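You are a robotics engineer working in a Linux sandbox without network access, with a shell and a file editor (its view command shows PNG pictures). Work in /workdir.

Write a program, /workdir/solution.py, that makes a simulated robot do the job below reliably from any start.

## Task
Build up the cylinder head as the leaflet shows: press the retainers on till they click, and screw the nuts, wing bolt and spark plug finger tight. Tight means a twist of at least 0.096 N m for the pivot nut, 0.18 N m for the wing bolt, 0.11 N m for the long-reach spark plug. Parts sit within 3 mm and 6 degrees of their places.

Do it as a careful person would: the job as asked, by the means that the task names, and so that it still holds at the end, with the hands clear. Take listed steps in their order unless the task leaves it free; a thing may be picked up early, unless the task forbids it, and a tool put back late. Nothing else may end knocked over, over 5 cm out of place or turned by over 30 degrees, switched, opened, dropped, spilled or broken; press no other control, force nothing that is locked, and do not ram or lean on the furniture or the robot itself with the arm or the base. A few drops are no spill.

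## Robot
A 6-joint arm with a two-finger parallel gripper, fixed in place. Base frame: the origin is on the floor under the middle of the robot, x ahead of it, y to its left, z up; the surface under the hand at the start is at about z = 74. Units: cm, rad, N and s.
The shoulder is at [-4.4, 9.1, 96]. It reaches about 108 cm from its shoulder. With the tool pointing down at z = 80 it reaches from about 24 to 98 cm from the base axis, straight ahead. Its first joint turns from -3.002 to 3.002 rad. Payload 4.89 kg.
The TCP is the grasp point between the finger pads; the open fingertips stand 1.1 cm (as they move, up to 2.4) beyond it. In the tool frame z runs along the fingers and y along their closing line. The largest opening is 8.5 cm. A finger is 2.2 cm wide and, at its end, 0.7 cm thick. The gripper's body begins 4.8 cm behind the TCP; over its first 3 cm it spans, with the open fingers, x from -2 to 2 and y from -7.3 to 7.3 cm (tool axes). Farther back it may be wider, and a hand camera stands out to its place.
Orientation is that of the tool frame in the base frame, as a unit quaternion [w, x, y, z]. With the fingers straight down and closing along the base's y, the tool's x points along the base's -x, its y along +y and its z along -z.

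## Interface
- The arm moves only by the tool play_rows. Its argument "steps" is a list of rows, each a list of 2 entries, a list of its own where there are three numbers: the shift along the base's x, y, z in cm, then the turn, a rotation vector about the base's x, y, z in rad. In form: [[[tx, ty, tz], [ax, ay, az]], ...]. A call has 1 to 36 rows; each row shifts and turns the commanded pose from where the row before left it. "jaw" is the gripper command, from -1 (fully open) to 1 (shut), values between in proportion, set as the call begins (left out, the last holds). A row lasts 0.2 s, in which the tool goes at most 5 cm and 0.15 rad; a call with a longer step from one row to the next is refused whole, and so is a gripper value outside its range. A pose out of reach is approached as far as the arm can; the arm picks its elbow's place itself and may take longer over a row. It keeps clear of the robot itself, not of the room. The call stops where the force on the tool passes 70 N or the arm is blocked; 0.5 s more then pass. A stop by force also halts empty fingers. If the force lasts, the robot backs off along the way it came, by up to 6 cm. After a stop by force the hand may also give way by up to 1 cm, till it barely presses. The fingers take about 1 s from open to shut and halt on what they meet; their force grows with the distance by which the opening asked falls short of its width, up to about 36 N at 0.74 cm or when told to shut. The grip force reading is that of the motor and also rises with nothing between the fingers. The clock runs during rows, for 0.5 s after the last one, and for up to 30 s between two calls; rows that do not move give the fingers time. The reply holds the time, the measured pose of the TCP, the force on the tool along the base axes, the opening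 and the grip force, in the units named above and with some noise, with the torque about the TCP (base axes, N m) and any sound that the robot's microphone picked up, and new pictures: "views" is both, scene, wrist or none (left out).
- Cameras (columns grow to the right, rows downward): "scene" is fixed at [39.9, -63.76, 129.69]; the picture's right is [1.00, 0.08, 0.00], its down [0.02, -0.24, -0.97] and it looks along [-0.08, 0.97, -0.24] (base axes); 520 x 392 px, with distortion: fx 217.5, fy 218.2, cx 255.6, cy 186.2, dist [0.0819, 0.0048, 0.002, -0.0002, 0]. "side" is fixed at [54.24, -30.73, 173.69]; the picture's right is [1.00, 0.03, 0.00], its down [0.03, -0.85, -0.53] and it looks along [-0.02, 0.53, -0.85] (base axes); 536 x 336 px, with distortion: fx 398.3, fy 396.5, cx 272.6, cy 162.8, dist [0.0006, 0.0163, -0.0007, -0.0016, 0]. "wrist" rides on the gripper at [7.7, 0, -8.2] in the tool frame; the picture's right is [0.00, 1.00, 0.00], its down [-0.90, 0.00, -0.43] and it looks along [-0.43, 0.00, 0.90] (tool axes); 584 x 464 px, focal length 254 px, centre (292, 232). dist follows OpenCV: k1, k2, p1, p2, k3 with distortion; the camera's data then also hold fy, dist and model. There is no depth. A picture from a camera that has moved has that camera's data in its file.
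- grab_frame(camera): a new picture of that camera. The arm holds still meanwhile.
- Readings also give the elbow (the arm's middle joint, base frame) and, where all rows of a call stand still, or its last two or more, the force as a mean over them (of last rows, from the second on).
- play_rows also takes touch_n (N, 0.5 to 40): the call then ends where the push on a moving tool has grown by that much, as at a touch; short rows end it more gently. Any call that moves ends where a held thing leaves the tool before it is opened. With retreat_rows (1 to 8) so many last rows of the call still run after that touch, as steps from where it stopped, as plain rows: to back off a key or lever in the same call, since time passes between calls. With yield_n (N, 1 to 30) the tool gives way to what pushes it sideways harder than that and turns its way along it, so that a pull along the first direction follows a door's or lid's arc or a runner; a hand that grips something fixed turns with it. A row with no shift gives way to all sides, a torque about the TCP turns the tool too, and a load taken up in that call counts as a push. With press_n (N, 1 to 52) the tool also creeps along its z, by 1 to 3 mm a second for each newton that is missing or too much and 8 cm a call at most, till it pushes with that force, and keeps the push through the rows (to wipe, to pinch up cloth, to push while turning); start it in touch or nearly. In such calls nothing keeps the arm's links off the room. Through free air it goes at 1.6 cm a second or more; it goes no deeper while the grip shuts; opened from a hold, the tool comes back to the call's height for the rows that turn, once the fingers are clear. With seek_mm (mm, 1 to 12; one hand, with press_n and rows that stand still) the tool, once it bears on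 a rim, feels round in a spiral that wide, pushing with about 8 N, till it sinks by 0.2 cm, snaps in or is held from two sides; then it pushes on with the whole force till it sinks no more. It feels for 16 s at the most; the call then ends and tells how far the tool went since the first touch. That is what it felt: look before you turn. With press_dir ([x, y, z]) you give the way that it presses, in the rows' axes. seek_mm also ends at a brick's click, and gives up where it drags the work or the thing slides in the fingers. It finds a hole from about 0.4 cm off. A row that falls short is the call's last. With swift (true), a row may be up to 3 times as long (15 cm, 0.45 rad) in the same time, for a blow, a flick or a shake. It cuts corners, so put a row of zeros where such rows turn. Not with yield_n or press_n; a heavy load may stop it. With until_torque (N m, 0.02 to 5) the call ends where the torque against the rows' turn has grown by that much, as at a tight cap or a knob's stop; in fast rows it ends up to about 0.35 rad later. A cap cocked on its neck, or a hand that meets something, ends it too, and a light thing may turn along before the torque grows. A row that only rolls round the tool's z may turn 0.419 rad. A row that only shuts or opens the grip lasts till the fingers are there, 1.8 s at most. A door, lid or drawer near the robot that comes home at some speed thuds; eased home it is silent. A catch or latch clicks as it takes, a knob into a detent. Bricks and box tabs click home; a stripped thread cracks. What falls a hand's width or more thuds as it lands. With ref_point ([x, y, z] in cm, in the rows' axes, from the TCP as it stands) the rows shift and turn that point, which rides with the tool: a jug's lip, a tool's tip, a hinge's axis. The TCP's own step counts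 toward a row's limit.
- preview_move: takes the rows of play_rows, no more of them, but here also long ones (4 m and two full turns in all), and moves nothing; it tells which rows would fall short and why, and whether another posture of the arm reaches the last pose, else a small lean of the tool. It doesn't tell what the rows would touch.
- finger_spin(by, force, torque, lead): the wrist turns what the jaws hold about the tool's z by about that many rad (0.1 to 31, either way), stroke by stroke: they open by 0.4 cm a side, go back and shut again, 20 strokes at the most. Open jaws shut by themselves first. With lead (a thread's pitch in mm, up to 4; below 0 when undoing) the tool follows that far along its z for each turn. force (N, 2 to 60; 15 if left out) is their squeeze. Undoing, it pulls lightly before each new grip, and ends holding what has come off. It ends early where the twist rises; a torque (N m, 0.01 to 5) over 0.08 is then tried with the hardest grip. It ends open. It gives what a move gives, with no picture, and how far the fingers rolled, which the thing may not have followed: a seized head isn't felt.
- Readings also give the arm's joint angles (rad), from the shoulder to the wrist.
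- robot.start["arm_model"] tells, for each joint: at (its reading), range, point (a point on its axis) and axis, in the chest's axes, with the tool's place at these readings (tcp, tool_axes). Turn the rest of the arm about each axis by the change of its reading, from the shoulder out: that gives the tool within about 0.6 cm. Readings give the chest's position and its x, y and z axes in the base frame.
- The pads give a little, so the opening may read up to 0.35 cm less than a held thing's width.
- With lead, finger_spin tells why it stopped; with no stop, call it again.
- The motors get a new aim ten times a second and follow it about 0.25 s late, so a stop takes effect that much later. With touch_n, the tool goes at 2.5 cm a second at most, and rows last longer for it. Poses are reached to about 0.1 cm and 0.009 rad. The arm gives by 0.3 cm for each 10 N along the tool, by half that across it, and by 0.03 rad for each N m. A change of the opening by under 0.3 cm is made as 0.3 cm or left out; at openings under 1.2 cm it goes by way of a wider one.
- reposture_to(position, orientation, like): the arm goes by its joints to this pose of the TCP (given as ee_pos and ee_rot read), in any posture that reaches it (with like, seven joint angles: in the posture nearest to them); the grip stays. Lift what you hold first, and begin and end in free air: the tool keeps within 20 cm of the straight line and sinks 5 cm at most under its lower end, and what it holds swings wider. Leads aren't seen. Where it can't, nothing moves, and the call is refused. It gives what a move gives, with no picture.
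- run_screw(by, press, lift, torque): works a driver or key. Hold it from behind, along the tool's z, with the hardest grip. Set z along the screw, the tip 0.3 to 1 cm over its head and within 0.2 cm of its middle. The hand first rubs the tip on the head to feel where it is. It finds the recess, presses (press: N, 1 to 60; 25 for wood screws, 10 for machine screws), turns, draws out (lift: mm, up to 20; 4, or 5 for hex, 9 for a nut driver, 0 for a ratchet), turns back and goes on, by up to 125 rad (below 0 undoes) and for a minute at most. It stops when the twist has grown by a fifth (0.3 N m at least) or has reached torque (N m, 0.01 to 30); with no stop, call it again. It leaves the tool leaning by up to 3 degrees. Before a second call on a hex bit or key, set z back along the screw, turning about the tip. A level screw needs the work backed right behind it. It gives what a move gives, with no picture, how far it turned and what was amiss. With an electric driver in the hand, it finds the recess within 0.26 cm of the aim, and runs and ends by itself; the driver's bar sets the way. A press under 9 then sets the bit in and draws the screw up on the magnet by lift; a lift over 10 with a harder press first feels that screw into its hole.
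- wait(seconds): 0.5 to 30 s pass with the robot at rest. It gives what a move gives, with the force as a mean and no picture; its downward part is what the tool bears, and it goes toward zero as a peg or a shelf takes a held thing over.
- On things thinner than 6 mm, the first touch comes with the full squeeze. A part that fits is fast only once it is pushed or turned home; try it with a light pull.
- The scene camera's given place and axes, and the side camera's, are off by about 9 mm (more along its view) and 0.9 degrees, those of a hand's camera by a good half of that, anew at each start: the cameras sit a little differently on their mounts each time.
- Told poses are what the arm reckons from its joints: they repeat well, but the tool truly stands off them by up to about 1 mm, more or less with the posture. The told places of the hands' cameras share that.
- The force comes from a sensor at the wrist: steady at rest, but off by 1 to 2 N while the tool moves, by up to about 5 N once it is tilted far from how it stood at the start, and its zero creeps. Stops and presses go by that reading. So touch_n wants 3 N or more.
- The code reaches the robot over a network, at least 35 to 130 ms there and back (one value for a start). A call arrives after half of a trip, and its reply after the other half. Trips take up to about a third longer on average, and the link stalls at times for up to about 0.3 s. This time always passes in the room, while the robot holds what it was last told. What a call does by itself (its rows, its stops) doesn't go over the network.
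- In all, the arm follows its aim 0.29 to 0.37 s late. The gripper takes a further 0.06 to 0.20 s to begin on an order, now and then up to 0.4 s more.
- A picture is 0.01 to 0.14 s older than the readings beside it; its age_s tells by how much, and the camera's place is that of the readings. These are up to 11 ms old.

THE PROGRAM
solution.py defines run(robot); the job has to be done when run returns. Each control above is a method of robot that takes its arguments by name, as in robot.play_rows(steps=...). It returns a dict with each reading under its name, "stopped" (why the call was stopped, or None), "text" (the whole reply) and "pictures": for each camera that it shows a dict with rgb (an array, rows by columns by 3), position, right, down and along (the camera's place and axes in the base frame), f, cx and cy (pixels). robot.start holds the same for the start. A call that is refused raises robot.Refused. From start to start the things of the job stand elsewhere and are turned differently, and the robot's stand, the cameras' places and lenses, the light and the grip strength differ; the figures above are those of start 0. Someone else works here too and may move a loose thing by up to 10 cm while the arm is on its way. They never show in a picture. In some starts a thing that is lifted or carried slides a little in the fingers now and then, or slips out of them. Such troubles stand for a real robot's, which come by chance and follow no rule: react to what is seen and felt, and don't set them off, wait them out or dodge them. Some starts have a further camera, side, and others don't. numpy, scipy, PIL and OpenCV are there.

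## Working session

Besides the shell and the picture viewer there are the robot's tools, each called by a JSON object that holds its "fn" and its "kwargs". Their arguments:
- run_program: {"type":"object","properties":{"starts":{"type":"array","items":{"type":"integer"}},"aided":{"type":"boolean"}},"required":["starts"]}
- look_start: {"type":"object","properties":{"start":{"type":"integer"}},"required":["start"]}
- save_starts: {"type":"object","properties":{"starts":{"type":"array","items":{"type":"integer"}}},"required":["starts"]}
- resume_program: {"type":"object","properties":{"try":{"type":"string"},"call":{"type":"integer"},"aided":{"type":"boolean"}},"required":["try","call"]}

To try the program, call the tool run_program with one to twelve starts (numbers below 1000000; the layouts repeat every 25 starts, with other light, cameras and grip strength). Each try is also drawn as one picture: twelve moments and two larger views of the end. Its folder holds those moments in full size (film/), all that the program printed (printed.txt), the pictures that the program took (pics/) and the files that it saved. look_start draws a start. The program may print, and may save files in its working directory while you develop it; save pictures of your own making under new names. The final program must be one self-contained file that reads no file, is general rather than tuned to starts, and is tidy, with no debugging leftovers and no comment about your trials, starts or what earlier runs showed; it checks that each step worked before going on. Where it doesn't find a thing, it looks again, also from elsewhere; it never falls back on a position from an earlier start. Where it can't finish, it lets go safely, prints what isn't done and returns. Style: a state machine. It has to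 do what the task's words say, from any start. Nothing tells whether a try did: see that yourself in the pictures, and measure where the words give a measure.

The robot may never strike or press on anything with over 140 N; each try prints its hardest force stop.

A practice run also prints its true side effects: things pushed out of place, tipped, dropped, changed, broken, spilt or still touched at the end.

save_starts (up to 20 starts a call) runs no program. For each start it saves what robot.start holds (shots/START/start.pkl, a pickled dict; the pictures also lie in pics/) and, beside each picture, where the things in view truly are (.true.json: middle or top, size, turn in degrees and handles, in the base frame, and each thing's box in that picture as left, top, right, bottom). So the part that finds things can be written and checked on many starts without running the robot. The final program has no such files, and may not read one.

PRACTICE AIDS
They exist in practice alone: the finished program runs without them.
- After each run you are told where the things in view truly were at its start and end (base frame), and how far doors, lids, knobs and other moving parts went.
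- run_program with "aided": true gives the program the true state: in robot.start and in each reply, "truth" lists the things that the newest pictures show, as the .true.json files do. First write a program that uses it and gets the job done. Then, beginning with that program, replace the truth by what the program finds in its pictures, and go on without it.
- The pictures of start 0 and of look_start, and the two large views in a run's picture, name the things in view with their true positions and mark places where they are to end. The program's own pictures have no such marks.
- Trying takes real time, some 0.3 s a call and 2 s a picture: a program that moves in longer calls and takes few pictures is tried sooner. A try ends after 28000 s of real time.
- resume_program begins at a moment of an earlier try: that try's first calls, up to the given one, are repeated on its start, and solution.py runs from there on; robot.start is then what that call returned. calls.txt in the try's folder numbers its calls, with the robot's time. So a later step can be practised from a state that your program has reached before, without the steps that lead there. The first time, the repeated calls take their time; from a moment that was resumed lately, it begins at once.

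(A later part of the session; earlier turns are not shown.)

```bash
cd /workdir; cat src/30_bench.py; cat dev/hands.py dev/hlib.py dev/rlib.py dev/log.py
```

```text
# ---------------------------------------------------------------------------------------------
# Shapes
# ---------------------------------------------------------------------------------------------


class Solid:
    """A convex body between two level outlines. The camera looks for its edges unless it is
    'plain'; a 'mark' is only a line on another body."""

    def __init__(self, bottom, top, z0, z1, role="body"):
        self.low = np.c_[bottom, np.full(len(bottom), z0)]
        self.high = np.c_[top, np.full(len(top), z1)]
        self.role = role
        self.round = False

    def moved(self, pose):
        self.low, self.high = apply(pose, self.low), apply(pose, self.high)
        return self

    def faces(self):
        """The normals of the sides, the bottom and the top, and a point on each."""
        sides = unit(np.cross(np.roll(self.low, -1, 0) - self.low, self.high - self.low))
        up = unit(np.cross(self.low, np.roll(self.low, -1, 0)).sum(0))
        return np.vstack([sides, -up, up]), np.vstack([self.low, self.low[0], self.high[0]])

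    def points(self):
        """Points all over the sides."""
        rings = np.linspace(self.low, self.high, int(np.linalg.norm(self.high[0] - self.low[0]) / 1.5) + 2)
        if self.round:
            return rings[:, ::4].reshape(-1, 3)
        return np.vstack([np.linspace(a, b, int(np.linalg.norm(b - a) / 2.5) + 1, endpoint=False)
                          for ring in rings for a, b in zip(ring, np.roll(ring, -1, 0))])

    def edges(self, spacing):
        """Rows of a point on an edge, the edge's direction and the normals of its two faces."""
        *sides, down, up = self.faces()[0]
        lines = []
        for k, side in enumerate(sides):
            following = (k + 1) % len(sides)
            lines.append((self.high[k], self.high[following], side, up))
            if self.role == "body":
                lines.append((self.low[k], self.low[following], side, down))
                lines.append((self.low[k], self.high[k], sides[k - 1], side))
        rows = []
        for a, b, first, second in lines:
            count = int(np.linalg.norm(b - a) / spacing + 0.7)
            rows += [(a + (b - a) * (k + 0.5) / count, unit(b - a), first, second) for k in range(count)]
        return rows


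def polygon(width, sides):
    """The outline of a regular polygon, by its width across the flats."""
    angles = (np.arange(sides) + 0.5) * 2 * np.pi / sides
    return width / 2 / np.cos(np.pi / sides) * np.c_[np.cos(angles), np.sin(angles)]


def oblong(half_x, half_y, corner=0.0):
    """The outline of a rectangle with rounded corners."""
    steps = np.linspace(0, np.pi / 2, 4) if corner else [0.0]
    return np.array([np.array([sx * (half_x - corner), sy * (half_y - corner)])
                     + corner * heading(k * np.pi / 2 + step)[:2]
                     for k, (sx, sy) in enumerate([(1, 1), (-1, 1), (-1, -1), (1, -1)]) for step in steps])


def prism(outline, z0, z1, at=(0, 0), role="body"):
    outline = np.add(outline, at)
    return Solid(outline, outline, z0, z1, role)


def drum(width, z0, z1, at=(0, 0), top=None, role="body"):
    sides = 20 if width > 1 else 16
    solid = Solid(polygon(width, sides) + at, polygon(top or width, sides) + at, z0, z1, role)
    solid.round = True
    return solid


def mark(outline, z, at=(0, 0)):
    return prism(outline, z - 0.01, z, at, "mark")


def hole(width, z, at=(0, 0)):
    return mark(polygon(width, 12 if width > 0.7 else 8), z, at)


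class Shape:
    """Solids joined to one thing, with points along the edges that a camera can see of it."""

    def __init__(self, solids, spacing=0.25, margin=0.0):
        self.margin = margin
        self.bodies = [solid for solid in solids if solid.role != "mark"]
        faces = [solid.faces() for solid in self.bodies]
        self.normals = np.vstack([normals for normals, _ in faces])
        self.offsets = np.concatenate([(normals * points).sum(1) for normals, points in faces])
        self.firsts = np.cumsum([0] + [len(normals) for normals, _ in faces[:-1]])
        self.corners = [np.vstack([solid.low, solid.high]) for solid in self.bodies]
        low = np.array([corners.min(0) for corners in self.corners])
        high = np.array([corners.max(0) for corners in self.corners])
        self.centres, self.halves = (low + high) / 2, (high - low) / 2
        self.round = np.array([solid.round for solid in self.bodies])
        self.middle = (low.min(0) + high.max(0)) / 2
        self.radius = np.linalg.norm(np.vstack(self.corners) - self.middle, axis=1).max()
        edges, marks = [np.array([row for solid in solids if solid.role == role
                                  for row in solid.edges(spacing)]).reshape(-1, 4, 3)
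                        for role in ("body", "mark")]
        point, _, first, second = edges.transpose(1, 0, 2)
        buried = sum(self.contains(point + 0.02 * way) for way in (first + second, first - second, second - first))
        self.edges = np.vstack([edges[buried % 2 == 0], marks])

    def contains(self, points):
        heights = points @ self.normals.T - self.offsets
        return (np.maximum.reduceat(heights, self.firsts, 1) < 0).any(1)

    def hides(self, points, eye):
        """Whether the shape stands between each point and the eye."""
        near = points @ self.normals.T - self.offsets + 0.02
        far = eye @ self.normals.T - self.offsets + 0.02
        share = near / np.where(near == far, 1e-9, near - far)
        enter = np.where(near > 0, np.where(far > 0, 2, share), 0)
        leave = np.where(far > 0, share, 1)
        return (np.maximum.reduceat(enter, self.firsts, 1) < np.minimum.reduceat(leave, self.firsts, 1)).any(1)

    def outline(self, eye):
        """Which edge points show from the eye: creases, and the contours of round faces."""
        point, _, first, second = self.edges.transpose(1, 0, 2)
        a, b = ((eye - point) * first).sum(1) > 0, ((eye - point) * second).sum(1) > 0
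        shown = np.flatnonzero(np.where((first * second).sum(1) > 0.8, a != b, a | b))
        return shown[~self.hides(point[shown], eye)]

    def distance(self, points):
        """How far each point is from the boxes and drums round the bodies; negative inside."""
        offset = np.abs(points[..., None, :] - self.centres)
        excess = offset - self.halves
        radial = np.hypot(offset[..., 0], offset[..., 1]) - self.halves[:, 0]
        excess[..., 0] = np.where(self.round, radial, excess[..., 0])
        excess[..., 1] = np.where(self.round, -99, excess[..., 1])
        each = np.linalg.norm(np.maximum(excess, 0), axis=-1) + np.minimum(excess.max(-1), 0)
        return each.min(-1) - self.margin


# ---------------------------------------------------------------------------------------------
# What stands on the bench
# ---------------------------------------------------------------------------------------------

# The head's frame has its origin on the table under the centre post, x toward the valves and the
# plug hole toward -y. A part's frame has its origin at the end that goes on first and its z upward
# when fitted; a rocker's x points to its tapered end.
SIDES = (-2.6, 2.6)
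VALVE_X, SOCKET_X = 2.6, -2.4
PLUG_HOLE = (0.0, -9.0)
STUD_TOP = 16.0
RACK_HOLES = {"rod": [(0, 7.45), (0, 2.95)], "bolt": [(0, -2.03)], "plug": [(0, -7.32)]}
STAND_HEIGHT = 1.4
LEAFLET_SLOPE = 54 * DEG
WING = np.array([(0.3, 8.2), (1.1, 8.2), (1.75, 8.95), (1.73, 9.72), (1.0, 9.76), (0.3, 9.05)])
STANDING = frame()
ON_EDGE = frame(rot([np.pi / 2, 0, 0]))
FLIPPED = frame(rot([np.pi, 0, 0]))

SHAPES = {
    "spring": Shape([drum(2.21, 0, 2.37), hole(1.68, 2.37)]),
    "retainer": Shape([drum(1.55, 0, 0.3), drum(2.31, 0.3, 1.07), hole(0.7, 1.07), hole(0.7, 0).moved(FLIPPED)]),
    "nut": Shape([prism(polygon(1.66, 6), 0.03, 1.14), hole(0.95, 1.2), hole(1.6, 1.2)]),
    "rod": Shape([drum(0.55, 0.2, 10.25)], 0.32),
    "rocker": Shape([drum(1.87, 0.47, 1.33), drum(1.5, 0, 1.33, (-2.42, 0)), hole(0.97, 1.33),
                     prism([(-2.42, -0.74), (0, -0.74), (0, 0.74), (-2.42, 0.74)], 0.47, 1.33),
                     prism([(0, -0.85), (3.13, -0.41), (3.13, 0.41), (0, 0.85)], 0.47, 1.33),
                     prism(oblong(0.35, 0.3), 0, 0.47, (2.6, 0)),
                     hole(0.97, -0.47).moved(FLIPPED), hole(0.9, 0, (-2.42, 0)).moved(FLIPPED)]),
    "gasket": Shape([prism(oblong(0.35, 5.3), 0, 0.27, (x, 0), "plain") for x in (-5.03, 5.03)]
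                    + [prism(oblong(4.9, 0.35), 0, 0.27, (0, y), "plain") for y in (-5.45, 5.45)]
                    + [mark(oblong(5.39, 5.8, 0.8), 0.28), mark(oblong(4.68, 5.09, 0.55), 0.28)], 0.45),
    "cover": Shape([Solid(oblong(5.36, 5.76, 0.7), oblong(4.74, 5.14, 0.7), 0, 6.5),
                    prism(oblong(1.68, 2.3, 0.6), 6.5, 8.07), hole(0.7, 8.07)], 0.35),
    "bolt": Shape([drum(0.58, 0, 7.75), drum(1.62, 7.75, 7.95), drum(1.06, 7.95, 9.0)]
                  + [prism(WING, -0.2, 0.2).moved(level(0, 0, 0, yaw) @ ON_EDGE) for yaw in (0, np.pi)]),
    "plug": Shape([drum(1.35, 0, 1.87), drum(1.92, 1.87, 2.95), prism(polygon(2.1, 6), 2.95, 4.02),
                   drum(1.3, 4.02, 7.2, top=1.02), drum(0.45, 7.2, 8.1)]),
    "head": Shape([prism(oblong(7, 10), 0, 0.65, (0, -2.2)),
                   prism(oblong(5.2, 5.6, 1), 0.65, 9.4, role="plain"),
                   prism(oblong(5.38, 5.78), 9.4, 10.03), drum(1.78, 10.03, 12.03), hole(1.3, 12.03),
                   mark(oblong(4.62, 5.02, 0.5), 10.7), mark(oblong(4.42, 4.82, 0.3), 10.7),
                   prism(oblong(2, 2.65), 0.65, 4.4, (0, -7.65), "plain"),
                   prism(oblong(3.6, 3.4), 4.4, 7.7, (0, -8.4), "plain"),
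                   prism(oblong(1.9, 2.9), 7.7, 8.47, (0, -7.9), "plain"), hole(1.5, 8.47, PLUG_HOLE),
                   prism(oblong(3.1, 1.5), 4.7, 9.3, (0, 6.5), "plain")]
                  + [prism(oblong(0.1, 4.9), 10, 10.4, (x, 0), "plain") for x in (-4.52, 4.52)]
                  + [prism(oblong(4.5, 0.1), 10, 10.4, (0, y), "plain") for y in (-4.92, 4.92)]
                  + [drum(1.1, 0.65, 1.2, (x, y), role="plain") for x in (-6.1, 6.1) for y in (-11.15, 6.8)]
                  + [solid for y in SIDES for solid in (
                      drum(1.3, 10, 10.55, (SOCKET_X, y), role="plain"), hole(1.0, 10.6, (SOCKET_X, y)),
                      drum(1.4, 10, 13.6, (0, y), role="plain"), drum(0.78, 13.6, STUD_TOP, (0, y)),
                      drum(0.6, 10, 13.5, (VALVE_X, y), role="plain"))], 0.3),
    "rack": Shape([prism(oblong(1.67, 9.46), 0, 3), hole(0.72, 3, *RACK_HOLES["bolt"]),
                   hole(1.5, 3, *RACK_HOLES["plug"])], 0.3),
    "stand": Shape([prism(oblong(6, 4.3), 0, STAND_HEIGHT, role="plain")]),
    "leaflet": Shape([prism(oblong(16.4, 21), -25, 0, (16.4, 0), "plain"),
                      mark(oblong(16.4, 21), 0.01, (16.4, 0))], 1.0, margin=0.5),
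}
NAMES = {"spring": "valve spring", "retainer": "spring retainer", "rod": "push rod", "rocker": "rocker arm",
         "nut": "pivot nut", "gasket": "cover gasket", "cover": "rocker cover", "bolt": "wing bolt",
         "plug": "spark plug"}
SHAFTS = ("rod", "bolt", "plug")
REVERSIBLE = ("spring", "rod", "nut", "gasket")


def grounded(kind, rotation, lift=0.0):
    """The pose in which a part, turned so, just touches the ground."""
    return frame(rotation, (lift - (np.vstack(SHAPES[kind].corners) @ rotation[2]).min()) * UP)


def lying(kind, roll=0.0, lift=0.0):
    """A part's pose on its side, with its top end toward +x. The bolt rests on its collar."""
    pitch = 4.8 * DEG if kind == "bolt" else 0.0
    return grounded(kind, rot([0, np.pi / 2 - pitch, 0]) @ rot(roll * UP), lift)


def overturned(kind):
    return grounded(kind, FLIPPED[:3, :3])


class Thing:
    """Something on the bench. It is askew if it need not lie flat on the table."""

    def __init__(self, kind, pose, shape=None, askew=False):
        self.kind, self.pose = kind, pose
        self.shape = shape or SHAPES[kind]
        self.fitted, self.askew = False, askew
        self.failed_grasps = []

    @property
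    def middle(self):
        return apply(self.pose, self.shape.middle)

    @property
    def upright(self):
        return self.pose[2, 2] > 0.95

    @property
    def on_its_side(self):
        return abs(self.pose[2, 2]) < 0.7

    @property
    def upside_down(self):
        return self.pose[2, 2] <= -0.7

    @property
    def roll(self):
        """How a thing on its side is turned about its own axis."""
        return azimuth(self.pose[2, :2] * (-1, 1))

    @property
    def bottom(self):
        return apply(self.pose, np.vstack(self.shape.corners))[:, 2].min()

    @property
    def top(self):
        return apply(self.pose, np.vstack(self.shape.corners))[:, 2].max()

    def points(self):
        """Points all over the thing's bodies, in its own frame."""
        return np.vstack([solid.points() for solid in self.shape.bodies])

    def distance(self, points):
        return self.shape.distance(apply(inverse(self.pose), points))

    def hides(self, points, eye):
        back = inverse(self.pose)
        return self.shape.hides(apply(back, points), apply(back, eye))


class Bench:
    """The table's height, the things found on it and the outline of the area that they cover."""

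    def __init__(self, table):
        self.table = table
        self.things, self.unseen, self.mirages = [], [], []
        self.area = None

    def all(self, kind):
        return [thing for thing in self.things if thing.kind == kind]

    def loose(self, kind):
        return [thing for thing in self.all(kind) if not thing.fitted]

    @property
    def head(self):
        return self.all("head")[0]

    def outline_area(self):
        """Notes the area among the things, which is sure to be on the table."""
        spots = [thing.pose[:2, 3] for thing in self.things]
        self.area = cv2.convexHull(np.array(spots, np.float32))

    def room_round(self, thing, skip=()):
        """How near the thing comes to another one; negative if they overlap."""
        return self.distance(apply(thing.pose, thing.points()), [thing, *skip, *self.unseen]).min()

    def admits(self, thing):
        """Whether the thing can be where it seems to be. A shaft may stand in a hole, and other
        parts may sit round the head's studs or in the gasket's stand."""
        if thing.kind in SHAFTS and thing.upright:
            return True
        hollow = self.all("stand") + self.unseen
        apart = self.distance(thing.middle + [0 * UP, 0.4 * UP], [thing, *self.all("head"), *hollow]).min()
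        return (apart > 0.15 and self.room_round(thing, hollow) > -0.55 and thing.bottom > self.table - 0.4
                and all(np.linalg.norm(thing.middle - point) > 1.5 for point in self.mirages))

    def distance(self, points, skip=(), limit=9.0):
        """How far each point is from the nearest thing, up to a limit."""
        nearest = np.full(np.shape(points)[:-1], limit)
        for thing in self.things + self.unseen:
            if thing not in skip:
                close = np.linalg.norm(points - thing.middle, axis=-1) < thing.shape.radius + limit
                nearest[close] = np.minimum(nearest[close], thing.distance(points[close]))
        return nearest
exec(open('dev/rlib.py').read())
# cache of all in-hand pictures
out=[]
for d in sorted(glob.glob('runs/03[3-9]_start*')):
    r=d[5:]
    if not os.path.exists(d+'/views.pkl'): continue
    for x in recs(r):
        if x['state']=='put' and x['held'] is not None:
            v=view(r,x['n']); p=v.part
            c=[t for t in v.truth if KIND.get(t['name'].split()[0])==p.kind]
            t=min(c,key=lambda t:np.linalg.norm(np.array(t['centre'])-p.middle)) if c else None
            out.append(dict(r=r,n=x['n'],kind=p.kind,pic=x['pic'],pose=x['pose'],width=x['width'],mount=v.camera.mount,offset=v.camera.offset,held=v.held,truth=t))
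pickle.dump(out,open('/tmp/hands.pkl','wb')); print(len(out))
exec(open('dev/rlib.py').read())
HH=pickle.load(open('/tmp/hands.pkl','rb'))
def hview(h):
    cam=Camera(); cam.mounts=[h['mount']]*50; cam.offset=h['offset']; p=dict(h['pic']); p['rgb']=cv2.imdecode(p['rgb'],1)
    return View(cam,p,h['pose'],h['width'])
def herr(h,pose,tool):
    m=SHAPES[h['kind']].middle.copy()
    if h['kind']=='rocker': m[0]=.05
    return (apply(pose,m)-h['truth']['centre'])@tool[:3,:3]
import sys,pickle,glob,time,os; sys.path.insert(0,'dev')
for f in sorted(glob.glob('src/[1-9]*.py'))+['dev/aidlib.py']: exec(compile(open(f).read(),f,'exec'))
exec(open('dev/vlib.py').read().split("def overlay")[1].join(["def overlay",""]).split("def others")[0])
np.set_printoptions(precision=2,suppress=True,linewidth=200)
def rundir(r): return glob.glob('runs/%s'%r)[0] if '_' in r else r
_c={}
def recs(r):
    if r not in _c: _c.clear(); _c[r]=pickle.load(open('runs/%s/views.pkl'%r,'rb'))
    return _c[r]
def view(r,n,offset=None):
    R=recs(r); d=[x for x in R if x['n']==n][0]; cam=Camera()
    for x in R:
        if x['n']<=n:
            p=x['pic']; cam.mounts.append(inverse(x['pose'])@frame(Rotation.from_matrix(np.array([p['right'],p['down'],p['along']]).T).as_matrix(),p['position']))
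    p=dict(d['pic']); p['rgb']=cv2.imdecode(p['rgb'],1)
    v=View(cam,p,d['pose'],d['width']); cam.offset=d['offset'].copy() if offset is None else offset
    v.n=n; v.truth=d['truth']; v.held=d['held']; v.state=d['state']; v.table=d['table']; v.things=[]; v.part=None; v.width=d['width']
    for k,pose,fitted,me in d['things']:
        t=Thing(k,pose); t.fitted=fitted; v.things.append(t)
        if me: v.part=t
    if v.held is not None and v.part: v.part.pose=v.tool@v.held
    return v
def show(items,cols=3,R=None,S=1,all=False):
    ims=[]
    for r,n in items:
        v=view(r,n); T=v.things if all or v.part is None else [v.part]
        im=overlay(v,T,v.things,None if R is None else v.part.middle,R or 0,S,1.15)
        cv2.putText(im,'%s #%d'%(r[-6:],n),(4,14),0,.5,(255,255,0),1); ims.append(im)
    grid(ims,cols)
def changes_at(r,n):
    """Changes of the compare state that began at call n."""
    R=recs(r); after=[]
    for d in R:
        if d['n']>n:
            if d['state']!='compare': break
            after.append(d)
    out=[]; b=Bench(after[0]['table']); V=[view(r,d['n']) for d in after]; b.things=V[0].things
    for d,v in zip(after,V):
        c=[x for x in R if x['n']<n and x['state'] in('check','survey') and np.linalg.norm(x['pose']-d['pose'])<.35]
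        ok=[x for x in c if x['state']=='survey' or R[R.index(x) if 0 else [y['n'] for y in R].index(x['n'])]]
        ref=None
        for x in c[::-1]:
            nxt=[y for y in R if y['n']>x['n'] and y['state'] not in('check','survey','orient')][0]
            if x['state']=='survey' or nxt['state']=='look': ref=x; break
        st=view(r,nxt['n']); bv=view(r,ref['n'],v.camera.offset)
        if ref['state']=='survey': bv.camera=v.camera
        ch=Change(bv,st.things,v,b); ch.before=bv; out.append(ch)
    return out,b
def true_part(r,n,kind,b):
    T={}
    for d in recs(r):
        if n-12<d['n']<n+30 and d['state'] in('search','compare'):
            for t in d['truth']:
                if KIND.get(t['name'].split()[0])==kind and all(np.linalg.norm(t['centre']-x.middle)>.7 for x in b.all(kind)): T=t
    return T
class Rb: pass
def job_at(r,n):
    """A job in the state of the record n."""
    v=view(r,n); rb=Rb(); rb.start=pickle.load(open('shots/%d/start.pkl'%(int(r.split('start')[1])%25),'rb'))
    J=Job(rb); J.bench.things=view(r,[d['n'] for d in recs(r) if d['state'] not in('orient','survey')][0]).things; J.bench.table=v.table; J.bench.outline_area(); J.bench.things=v.things; J.arm.pose=v.tool; J.arm.width=v.width; J.part=v.part; J.eyes.camera=v.camera
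    J.arm.roll=J.arm.kinematics.solve([v.tool])[2][0]
    while J.part is not None and J.steps[0].kind!=J.part.kind: J.steps.pop(0)
    return J
def why(J,poses):
    K=J.arm.kinematics; poses=np.asarray(poses); fine,first,last,links=K.solve(poses); along=poses[:,:3,2]
    out=np.stack([np.cos(first),np.sin(first),0*first],1); side=np.cross(UP,out); w=links[:,0]-K.base
    for p,f,l,s,ww,o in zip(poses,fine,last,(side*along).sum(1),w,out): print(p[:3,3],'tilt %.0f'%np.degrees(np.arccos(-p[2,2])),f,'last %.2f side %.2f fwd %.0f reach %.1f/%.1f'%(l,s,ww@o,np.hypot(ww@o,ww[2]),K.upper+K.fore))
def nearest(J,pose,opening):
    balls=hand_balls(opening); links=J.arm.kinematics.solve([pose])[3][0]
    P=np.vstack([apply(pose,balls[:,:3]),links]); R=np.r_[balls[:,3],np.full(len(links),ARM_RADIUS)]
    o=[(float((t.distance(P)-R).min()),t.kind,int((t.distance(P)-R).argmin())-len(P)) for t in J.bench.things]
    return ['%.2f %s ball%d'%x for x in sorted(o)[:2]],'table %.2f'%(P[:,2]-R-J.bench.table).min()
def search_at(r,n):
    """Job, changes of the search that began after call n."""
    R=recs(r); after=[]
    for d in R:
        if d['n']>n:
            if d['state']!='search' or len(after)>=21 or (after and any(np.linalg.norm(d['pose']-x['pose'])<.3 for x in after)): break
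            after.append(d)
    J=job_at(r,after[0]['n']); out=[]; log=open('runs/%s/log.txt'%r).read()
    for d in after:
        c=[x for x in R if x['n']<n-9 and x['state'] in('check','survey') and np.linalg.norm(x['pose']-d['pose'])<.35]
        if not c: continue
        ref=c[-1]; v=view(r,d['n']); bv=view(r,ref['n'],v.camera.offset); bv.camera=v.camera
        nxt=[y for y in R if y['n']>ref['n'] and y['state'] not in('check','survey','orient')][0]
        ch=Change(bv,view(r,nxt['n']).things,v,J.bench); ch.before=bv; ch.raw=v; out.append(ch)
    return J,out


import pickle,time,traceback,os,resource
np.set_printoptions(precision=2,suppress=True,linewidth=200)
def f2(v): return '('+','.join('%.2f'%x for x in np.ravel(v))+')'
class Dev(Job):
    def __init__(s,robot):
        super().__init__(robot)
        s.out=open('log.txt','w'); s.n=0; s.truth=[]; s.saved=[]; s.notes=[]
        arm,eyes=s.arm,s.eyes
        if ONLY: s.steps=[x for x in s.steps if x.kind in ONLY]
        call=arm.call
        def logged(rows,**o):
            s.n+=1
            try: return call(rows,**o)
            finally:
                r=arm.reply
                if 'views' in o:
                    new=r.get('truth',[]); s.truth=new+[x for x in s.truth if s.state in('search','examine') and all(np.linalg.norm(np.subtract(x['centre'],y['centre']))>.3 for y in new)]
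                s.out.write('    #%d t%.0f n%d %s p%s w%.2f f%s tq%.2f r%.2f %s %s\n'%(s.n,r['t'],len(rows),o or '',f2(arm.pose[:3,3]),arm.width,f2(arm.force),r['torque'][2],arm.roll,(r['stopped'] or '')[:45],[l for l in r['text'].splitlines() if l.startswith('heard')] or ''))
                if 'heard' in r['text'] and 'snap' not in r['text']: s.note([l for l in r['text'].splitlines() if l.startswith('heard')][0])
        arm.call=logged
        snap=eyes.snap
        def snapped():
            v=snap(); v.n=s.n
            s.saved.append(dict(n=s.n,state=s.state,pic={k:(cv2.imencode('.jpg',x,[cv2.IMWRITE_JPEG_QUALITY,97,cv2.IMWRITE_JPEG_SAMPLING_FACTOR,cv2.IMWRITE_JPEG_SAMPLING_FACTOR_444])[1] if k=='rgb' else x) for k,x in arm.reply['pictures']['wrist'].items()},pose=arm.pose.copy(),width=arm.width,truth=s.truth,offset=eyes.camera.offset.copy(),table=s.bench.table,
                things=[(t.kind,t.pose.copy(),t.fitted,t is s.part) for t in s.bench.things],held=None if s.held is None else s.held.copy()))
            return v
        eyes.snap=snapped
        ih=eyes.in_hand
        def in_hand(part,held,*a):
            new=ih(part,held,*a); d=new[:3,3]-held[:3,3]
            s.log('HAND %s change%s rot%s prior-err %s err %s'%(part.kind,f2(d),f2(rotvec(new[:3,:3]@held[:3,:3].T)/DEG),s.err(Thing(part.kind,arm.pose@held),arm.pose),s.err(Thing(part.kind,arm.pose@new),arm.pose)))
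            return new
        eyes.in_hand=in_hand
        cf=eyes.confirm
        def confirm(t,views):
            m=t.middle; ok=cf(t,views)
            s.log('CONF %s %s like %.2f moved%s err %s'%(t.kind,ok,likeness(outlines(t,views[-1:],s.bench.things),t.pose[None])[0],f2(t.middle-m),s.err(t)))
            return ok
        eyes.confirm=confirm
        fa=eyes.find_askew
        def find_askew(kind,ch,c):
            s.log('MASKS '+' '.join('%.0f'%(100*x.mask.mean()) for x in ch)); pickle.dump(s.saved,open('views.pkl','wb'))
            n=len(s.bench.things); fa(kind,ch,c); t=s.bench.things[-1]
            s.log('ASKEW '+('%.2f err %s'%(eyes.merit(t,eyes.best_views(t,[x.view for x in ch])),s.err(t)) if len(s.bench.things)>n else 'none'))
        eyes.find_askew=find_askew
        idf=eyes.identify
        def identify(t,views):
            l=idf(t,views); s.log('IDENT #%d %.2f %s err %s'%(s.n,l,'askew' if t.askew else '',s.err(t))); return l
        eyes.identify=identify
        ins=eyes.inspect
        def inspect(t,views,starts):
            p=starts[0]; l=ins(t,views,starts); H=s.bench.head.pose
            s.log('INSP %s like %.2f off%s rot%s err %s truth %s'%(t.kind,l,f2((t.pose[:3,3]-p[:3,3])@H[:3,:3]),f2(rotvec(t.pose[:3,:3]@p[:3,:3].T)/DEG),s.err(t),s.raw(t)))
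            return l
        eyes.inspect=inspect
    def match(s,t):
        c=[x for x in s.truth if KIND.get(x['name'].split()[0])==t.kind]
        return min(c,key=lambda x:np.linalg.norm(np.array(x['centre'])-t.middle)) if c else None
    def raw(s,t):
        x=s.match(t)
        return x and '%s y%.0f t%.0f'%(x['centre'],x['yaw'],x['tilt'])
    def err(s,t,tool=None):
        x=s.match(t)
        if not x: return '-'
        m=t.shape.middle.copy()
        if t.kind=='rocker': m[0]=0.05
        d=apply(t.pose,m)-x['centre']
        if tool is not None: d=d@tool[:3,:3]
        return '%s tilt %.0f/%.0f'%(f2(d),np.degrees(np.arccos(np.clip(t.pose[2,2],-1,1))),x['tilt'])
    def log(s,text): s.out.write(text+'\n'); s.out.flush()
    def note(s,text): s.log('NOTE '+text); s.notes.append('#%d %s'%(s.n,text.replace('the ','')[:60]))
    def plan(s):
        t0=time.process_time(); super().plan(); g=s.grasp
        s.log('PLAN %s -> %s hold %d tilt %.0f open %.1f cost %.1f cpu %.1f'%(s.part.kind,s.place.name,HOLDS[s.part.kind].index(g.hold),np.degrees(np.arccos(-g.pose[2,2])),g.opening,g.cost,time.process_time()-t0))
    def insert(s,pose):
        n=s.n
        try: super().insert(pose)
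        finally:
            if s.held is not None:
                d=(s.arm.pose@s.held)[:3,3]-pose[:3,3]
                s.log('INS %s %s calls %d d%s'%(s.part.kind,s.place.name,s.n-n,f2(d)))
                if s.n-n>9: s.notes.append('%s/%s %d calls'%(s.part.kind,s.place.name,s.n-n))
    def take_stock(s,kinds,views,*a):
        before=list(s.bench.things); super().take_stock(kinds,views,*a)
        if kinds: s.log('STOCK '+'; '.join('%s %.2f %s'%(t.kind,s.eyes.merit(t,s.eyes.best_views(t,views)) if t.kind!='stand' else 0,f2(t.middle)) for t in s.bench.things if t not in before)+' MISSING %s'%s.missing())
    def feel_table(s):
        z=s.bench.table; super().feel_table(); s.log('TABLE %.2f -> %.2f head %s yaw %.2f cam %s'%(z,s.bench.table,f2(s.bench.head.pose[:3,3]),azimuth(s.bench.head.pose[:3,0])/DEG,f2(s.eyes.camera.offset*[1,1,1,57,57,57])))
    def run(s):
        for st in State:
            name=st.name.lower()
            if hasattr(s,name):
                def wrapped(f=getattr(s,name),name=name):
                    s.state=name; s.truth=[] if name in('search','examine') else s.truth; s.log('== %s #%d %s cpu %.0f rss %d'%(name,s.n,s.steps[0].kind if s.steps else '',time.process_time(),resource.getrusage(0).ru_maxrss//1024))
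                    if name=='search': s.note('search '+s.steps[0].kind)
                    try: return f()
                    except Setback as e: s.note('%s(%s): %s'%(name,s.steps[0].kind if s.steps else '',e)); raise
                setattr(s,name,wrapped)
        try: super().run()
        except Exception: traceback.print_exc(limit=-3); s.log(traceback.format_exc())
        finally:
            s.log('END '+'; '.join('%s %s y%.0f t%.0f'%(x['name'],x['centre'],x['yaw'],x['tilt']) for x in s.truth)); pickle.dump(s.saved,open('views.pkl','wb')); s.out.close()
            print('left',len(s.steps),'calls',s.n,'cpu %.0f'%time.process_time(),'rss',resource.getrusage(0).ru_maxrss//1024,'|',' | '.join(s.notes)[:420])
def run(robot): Dev(robot).run()
```

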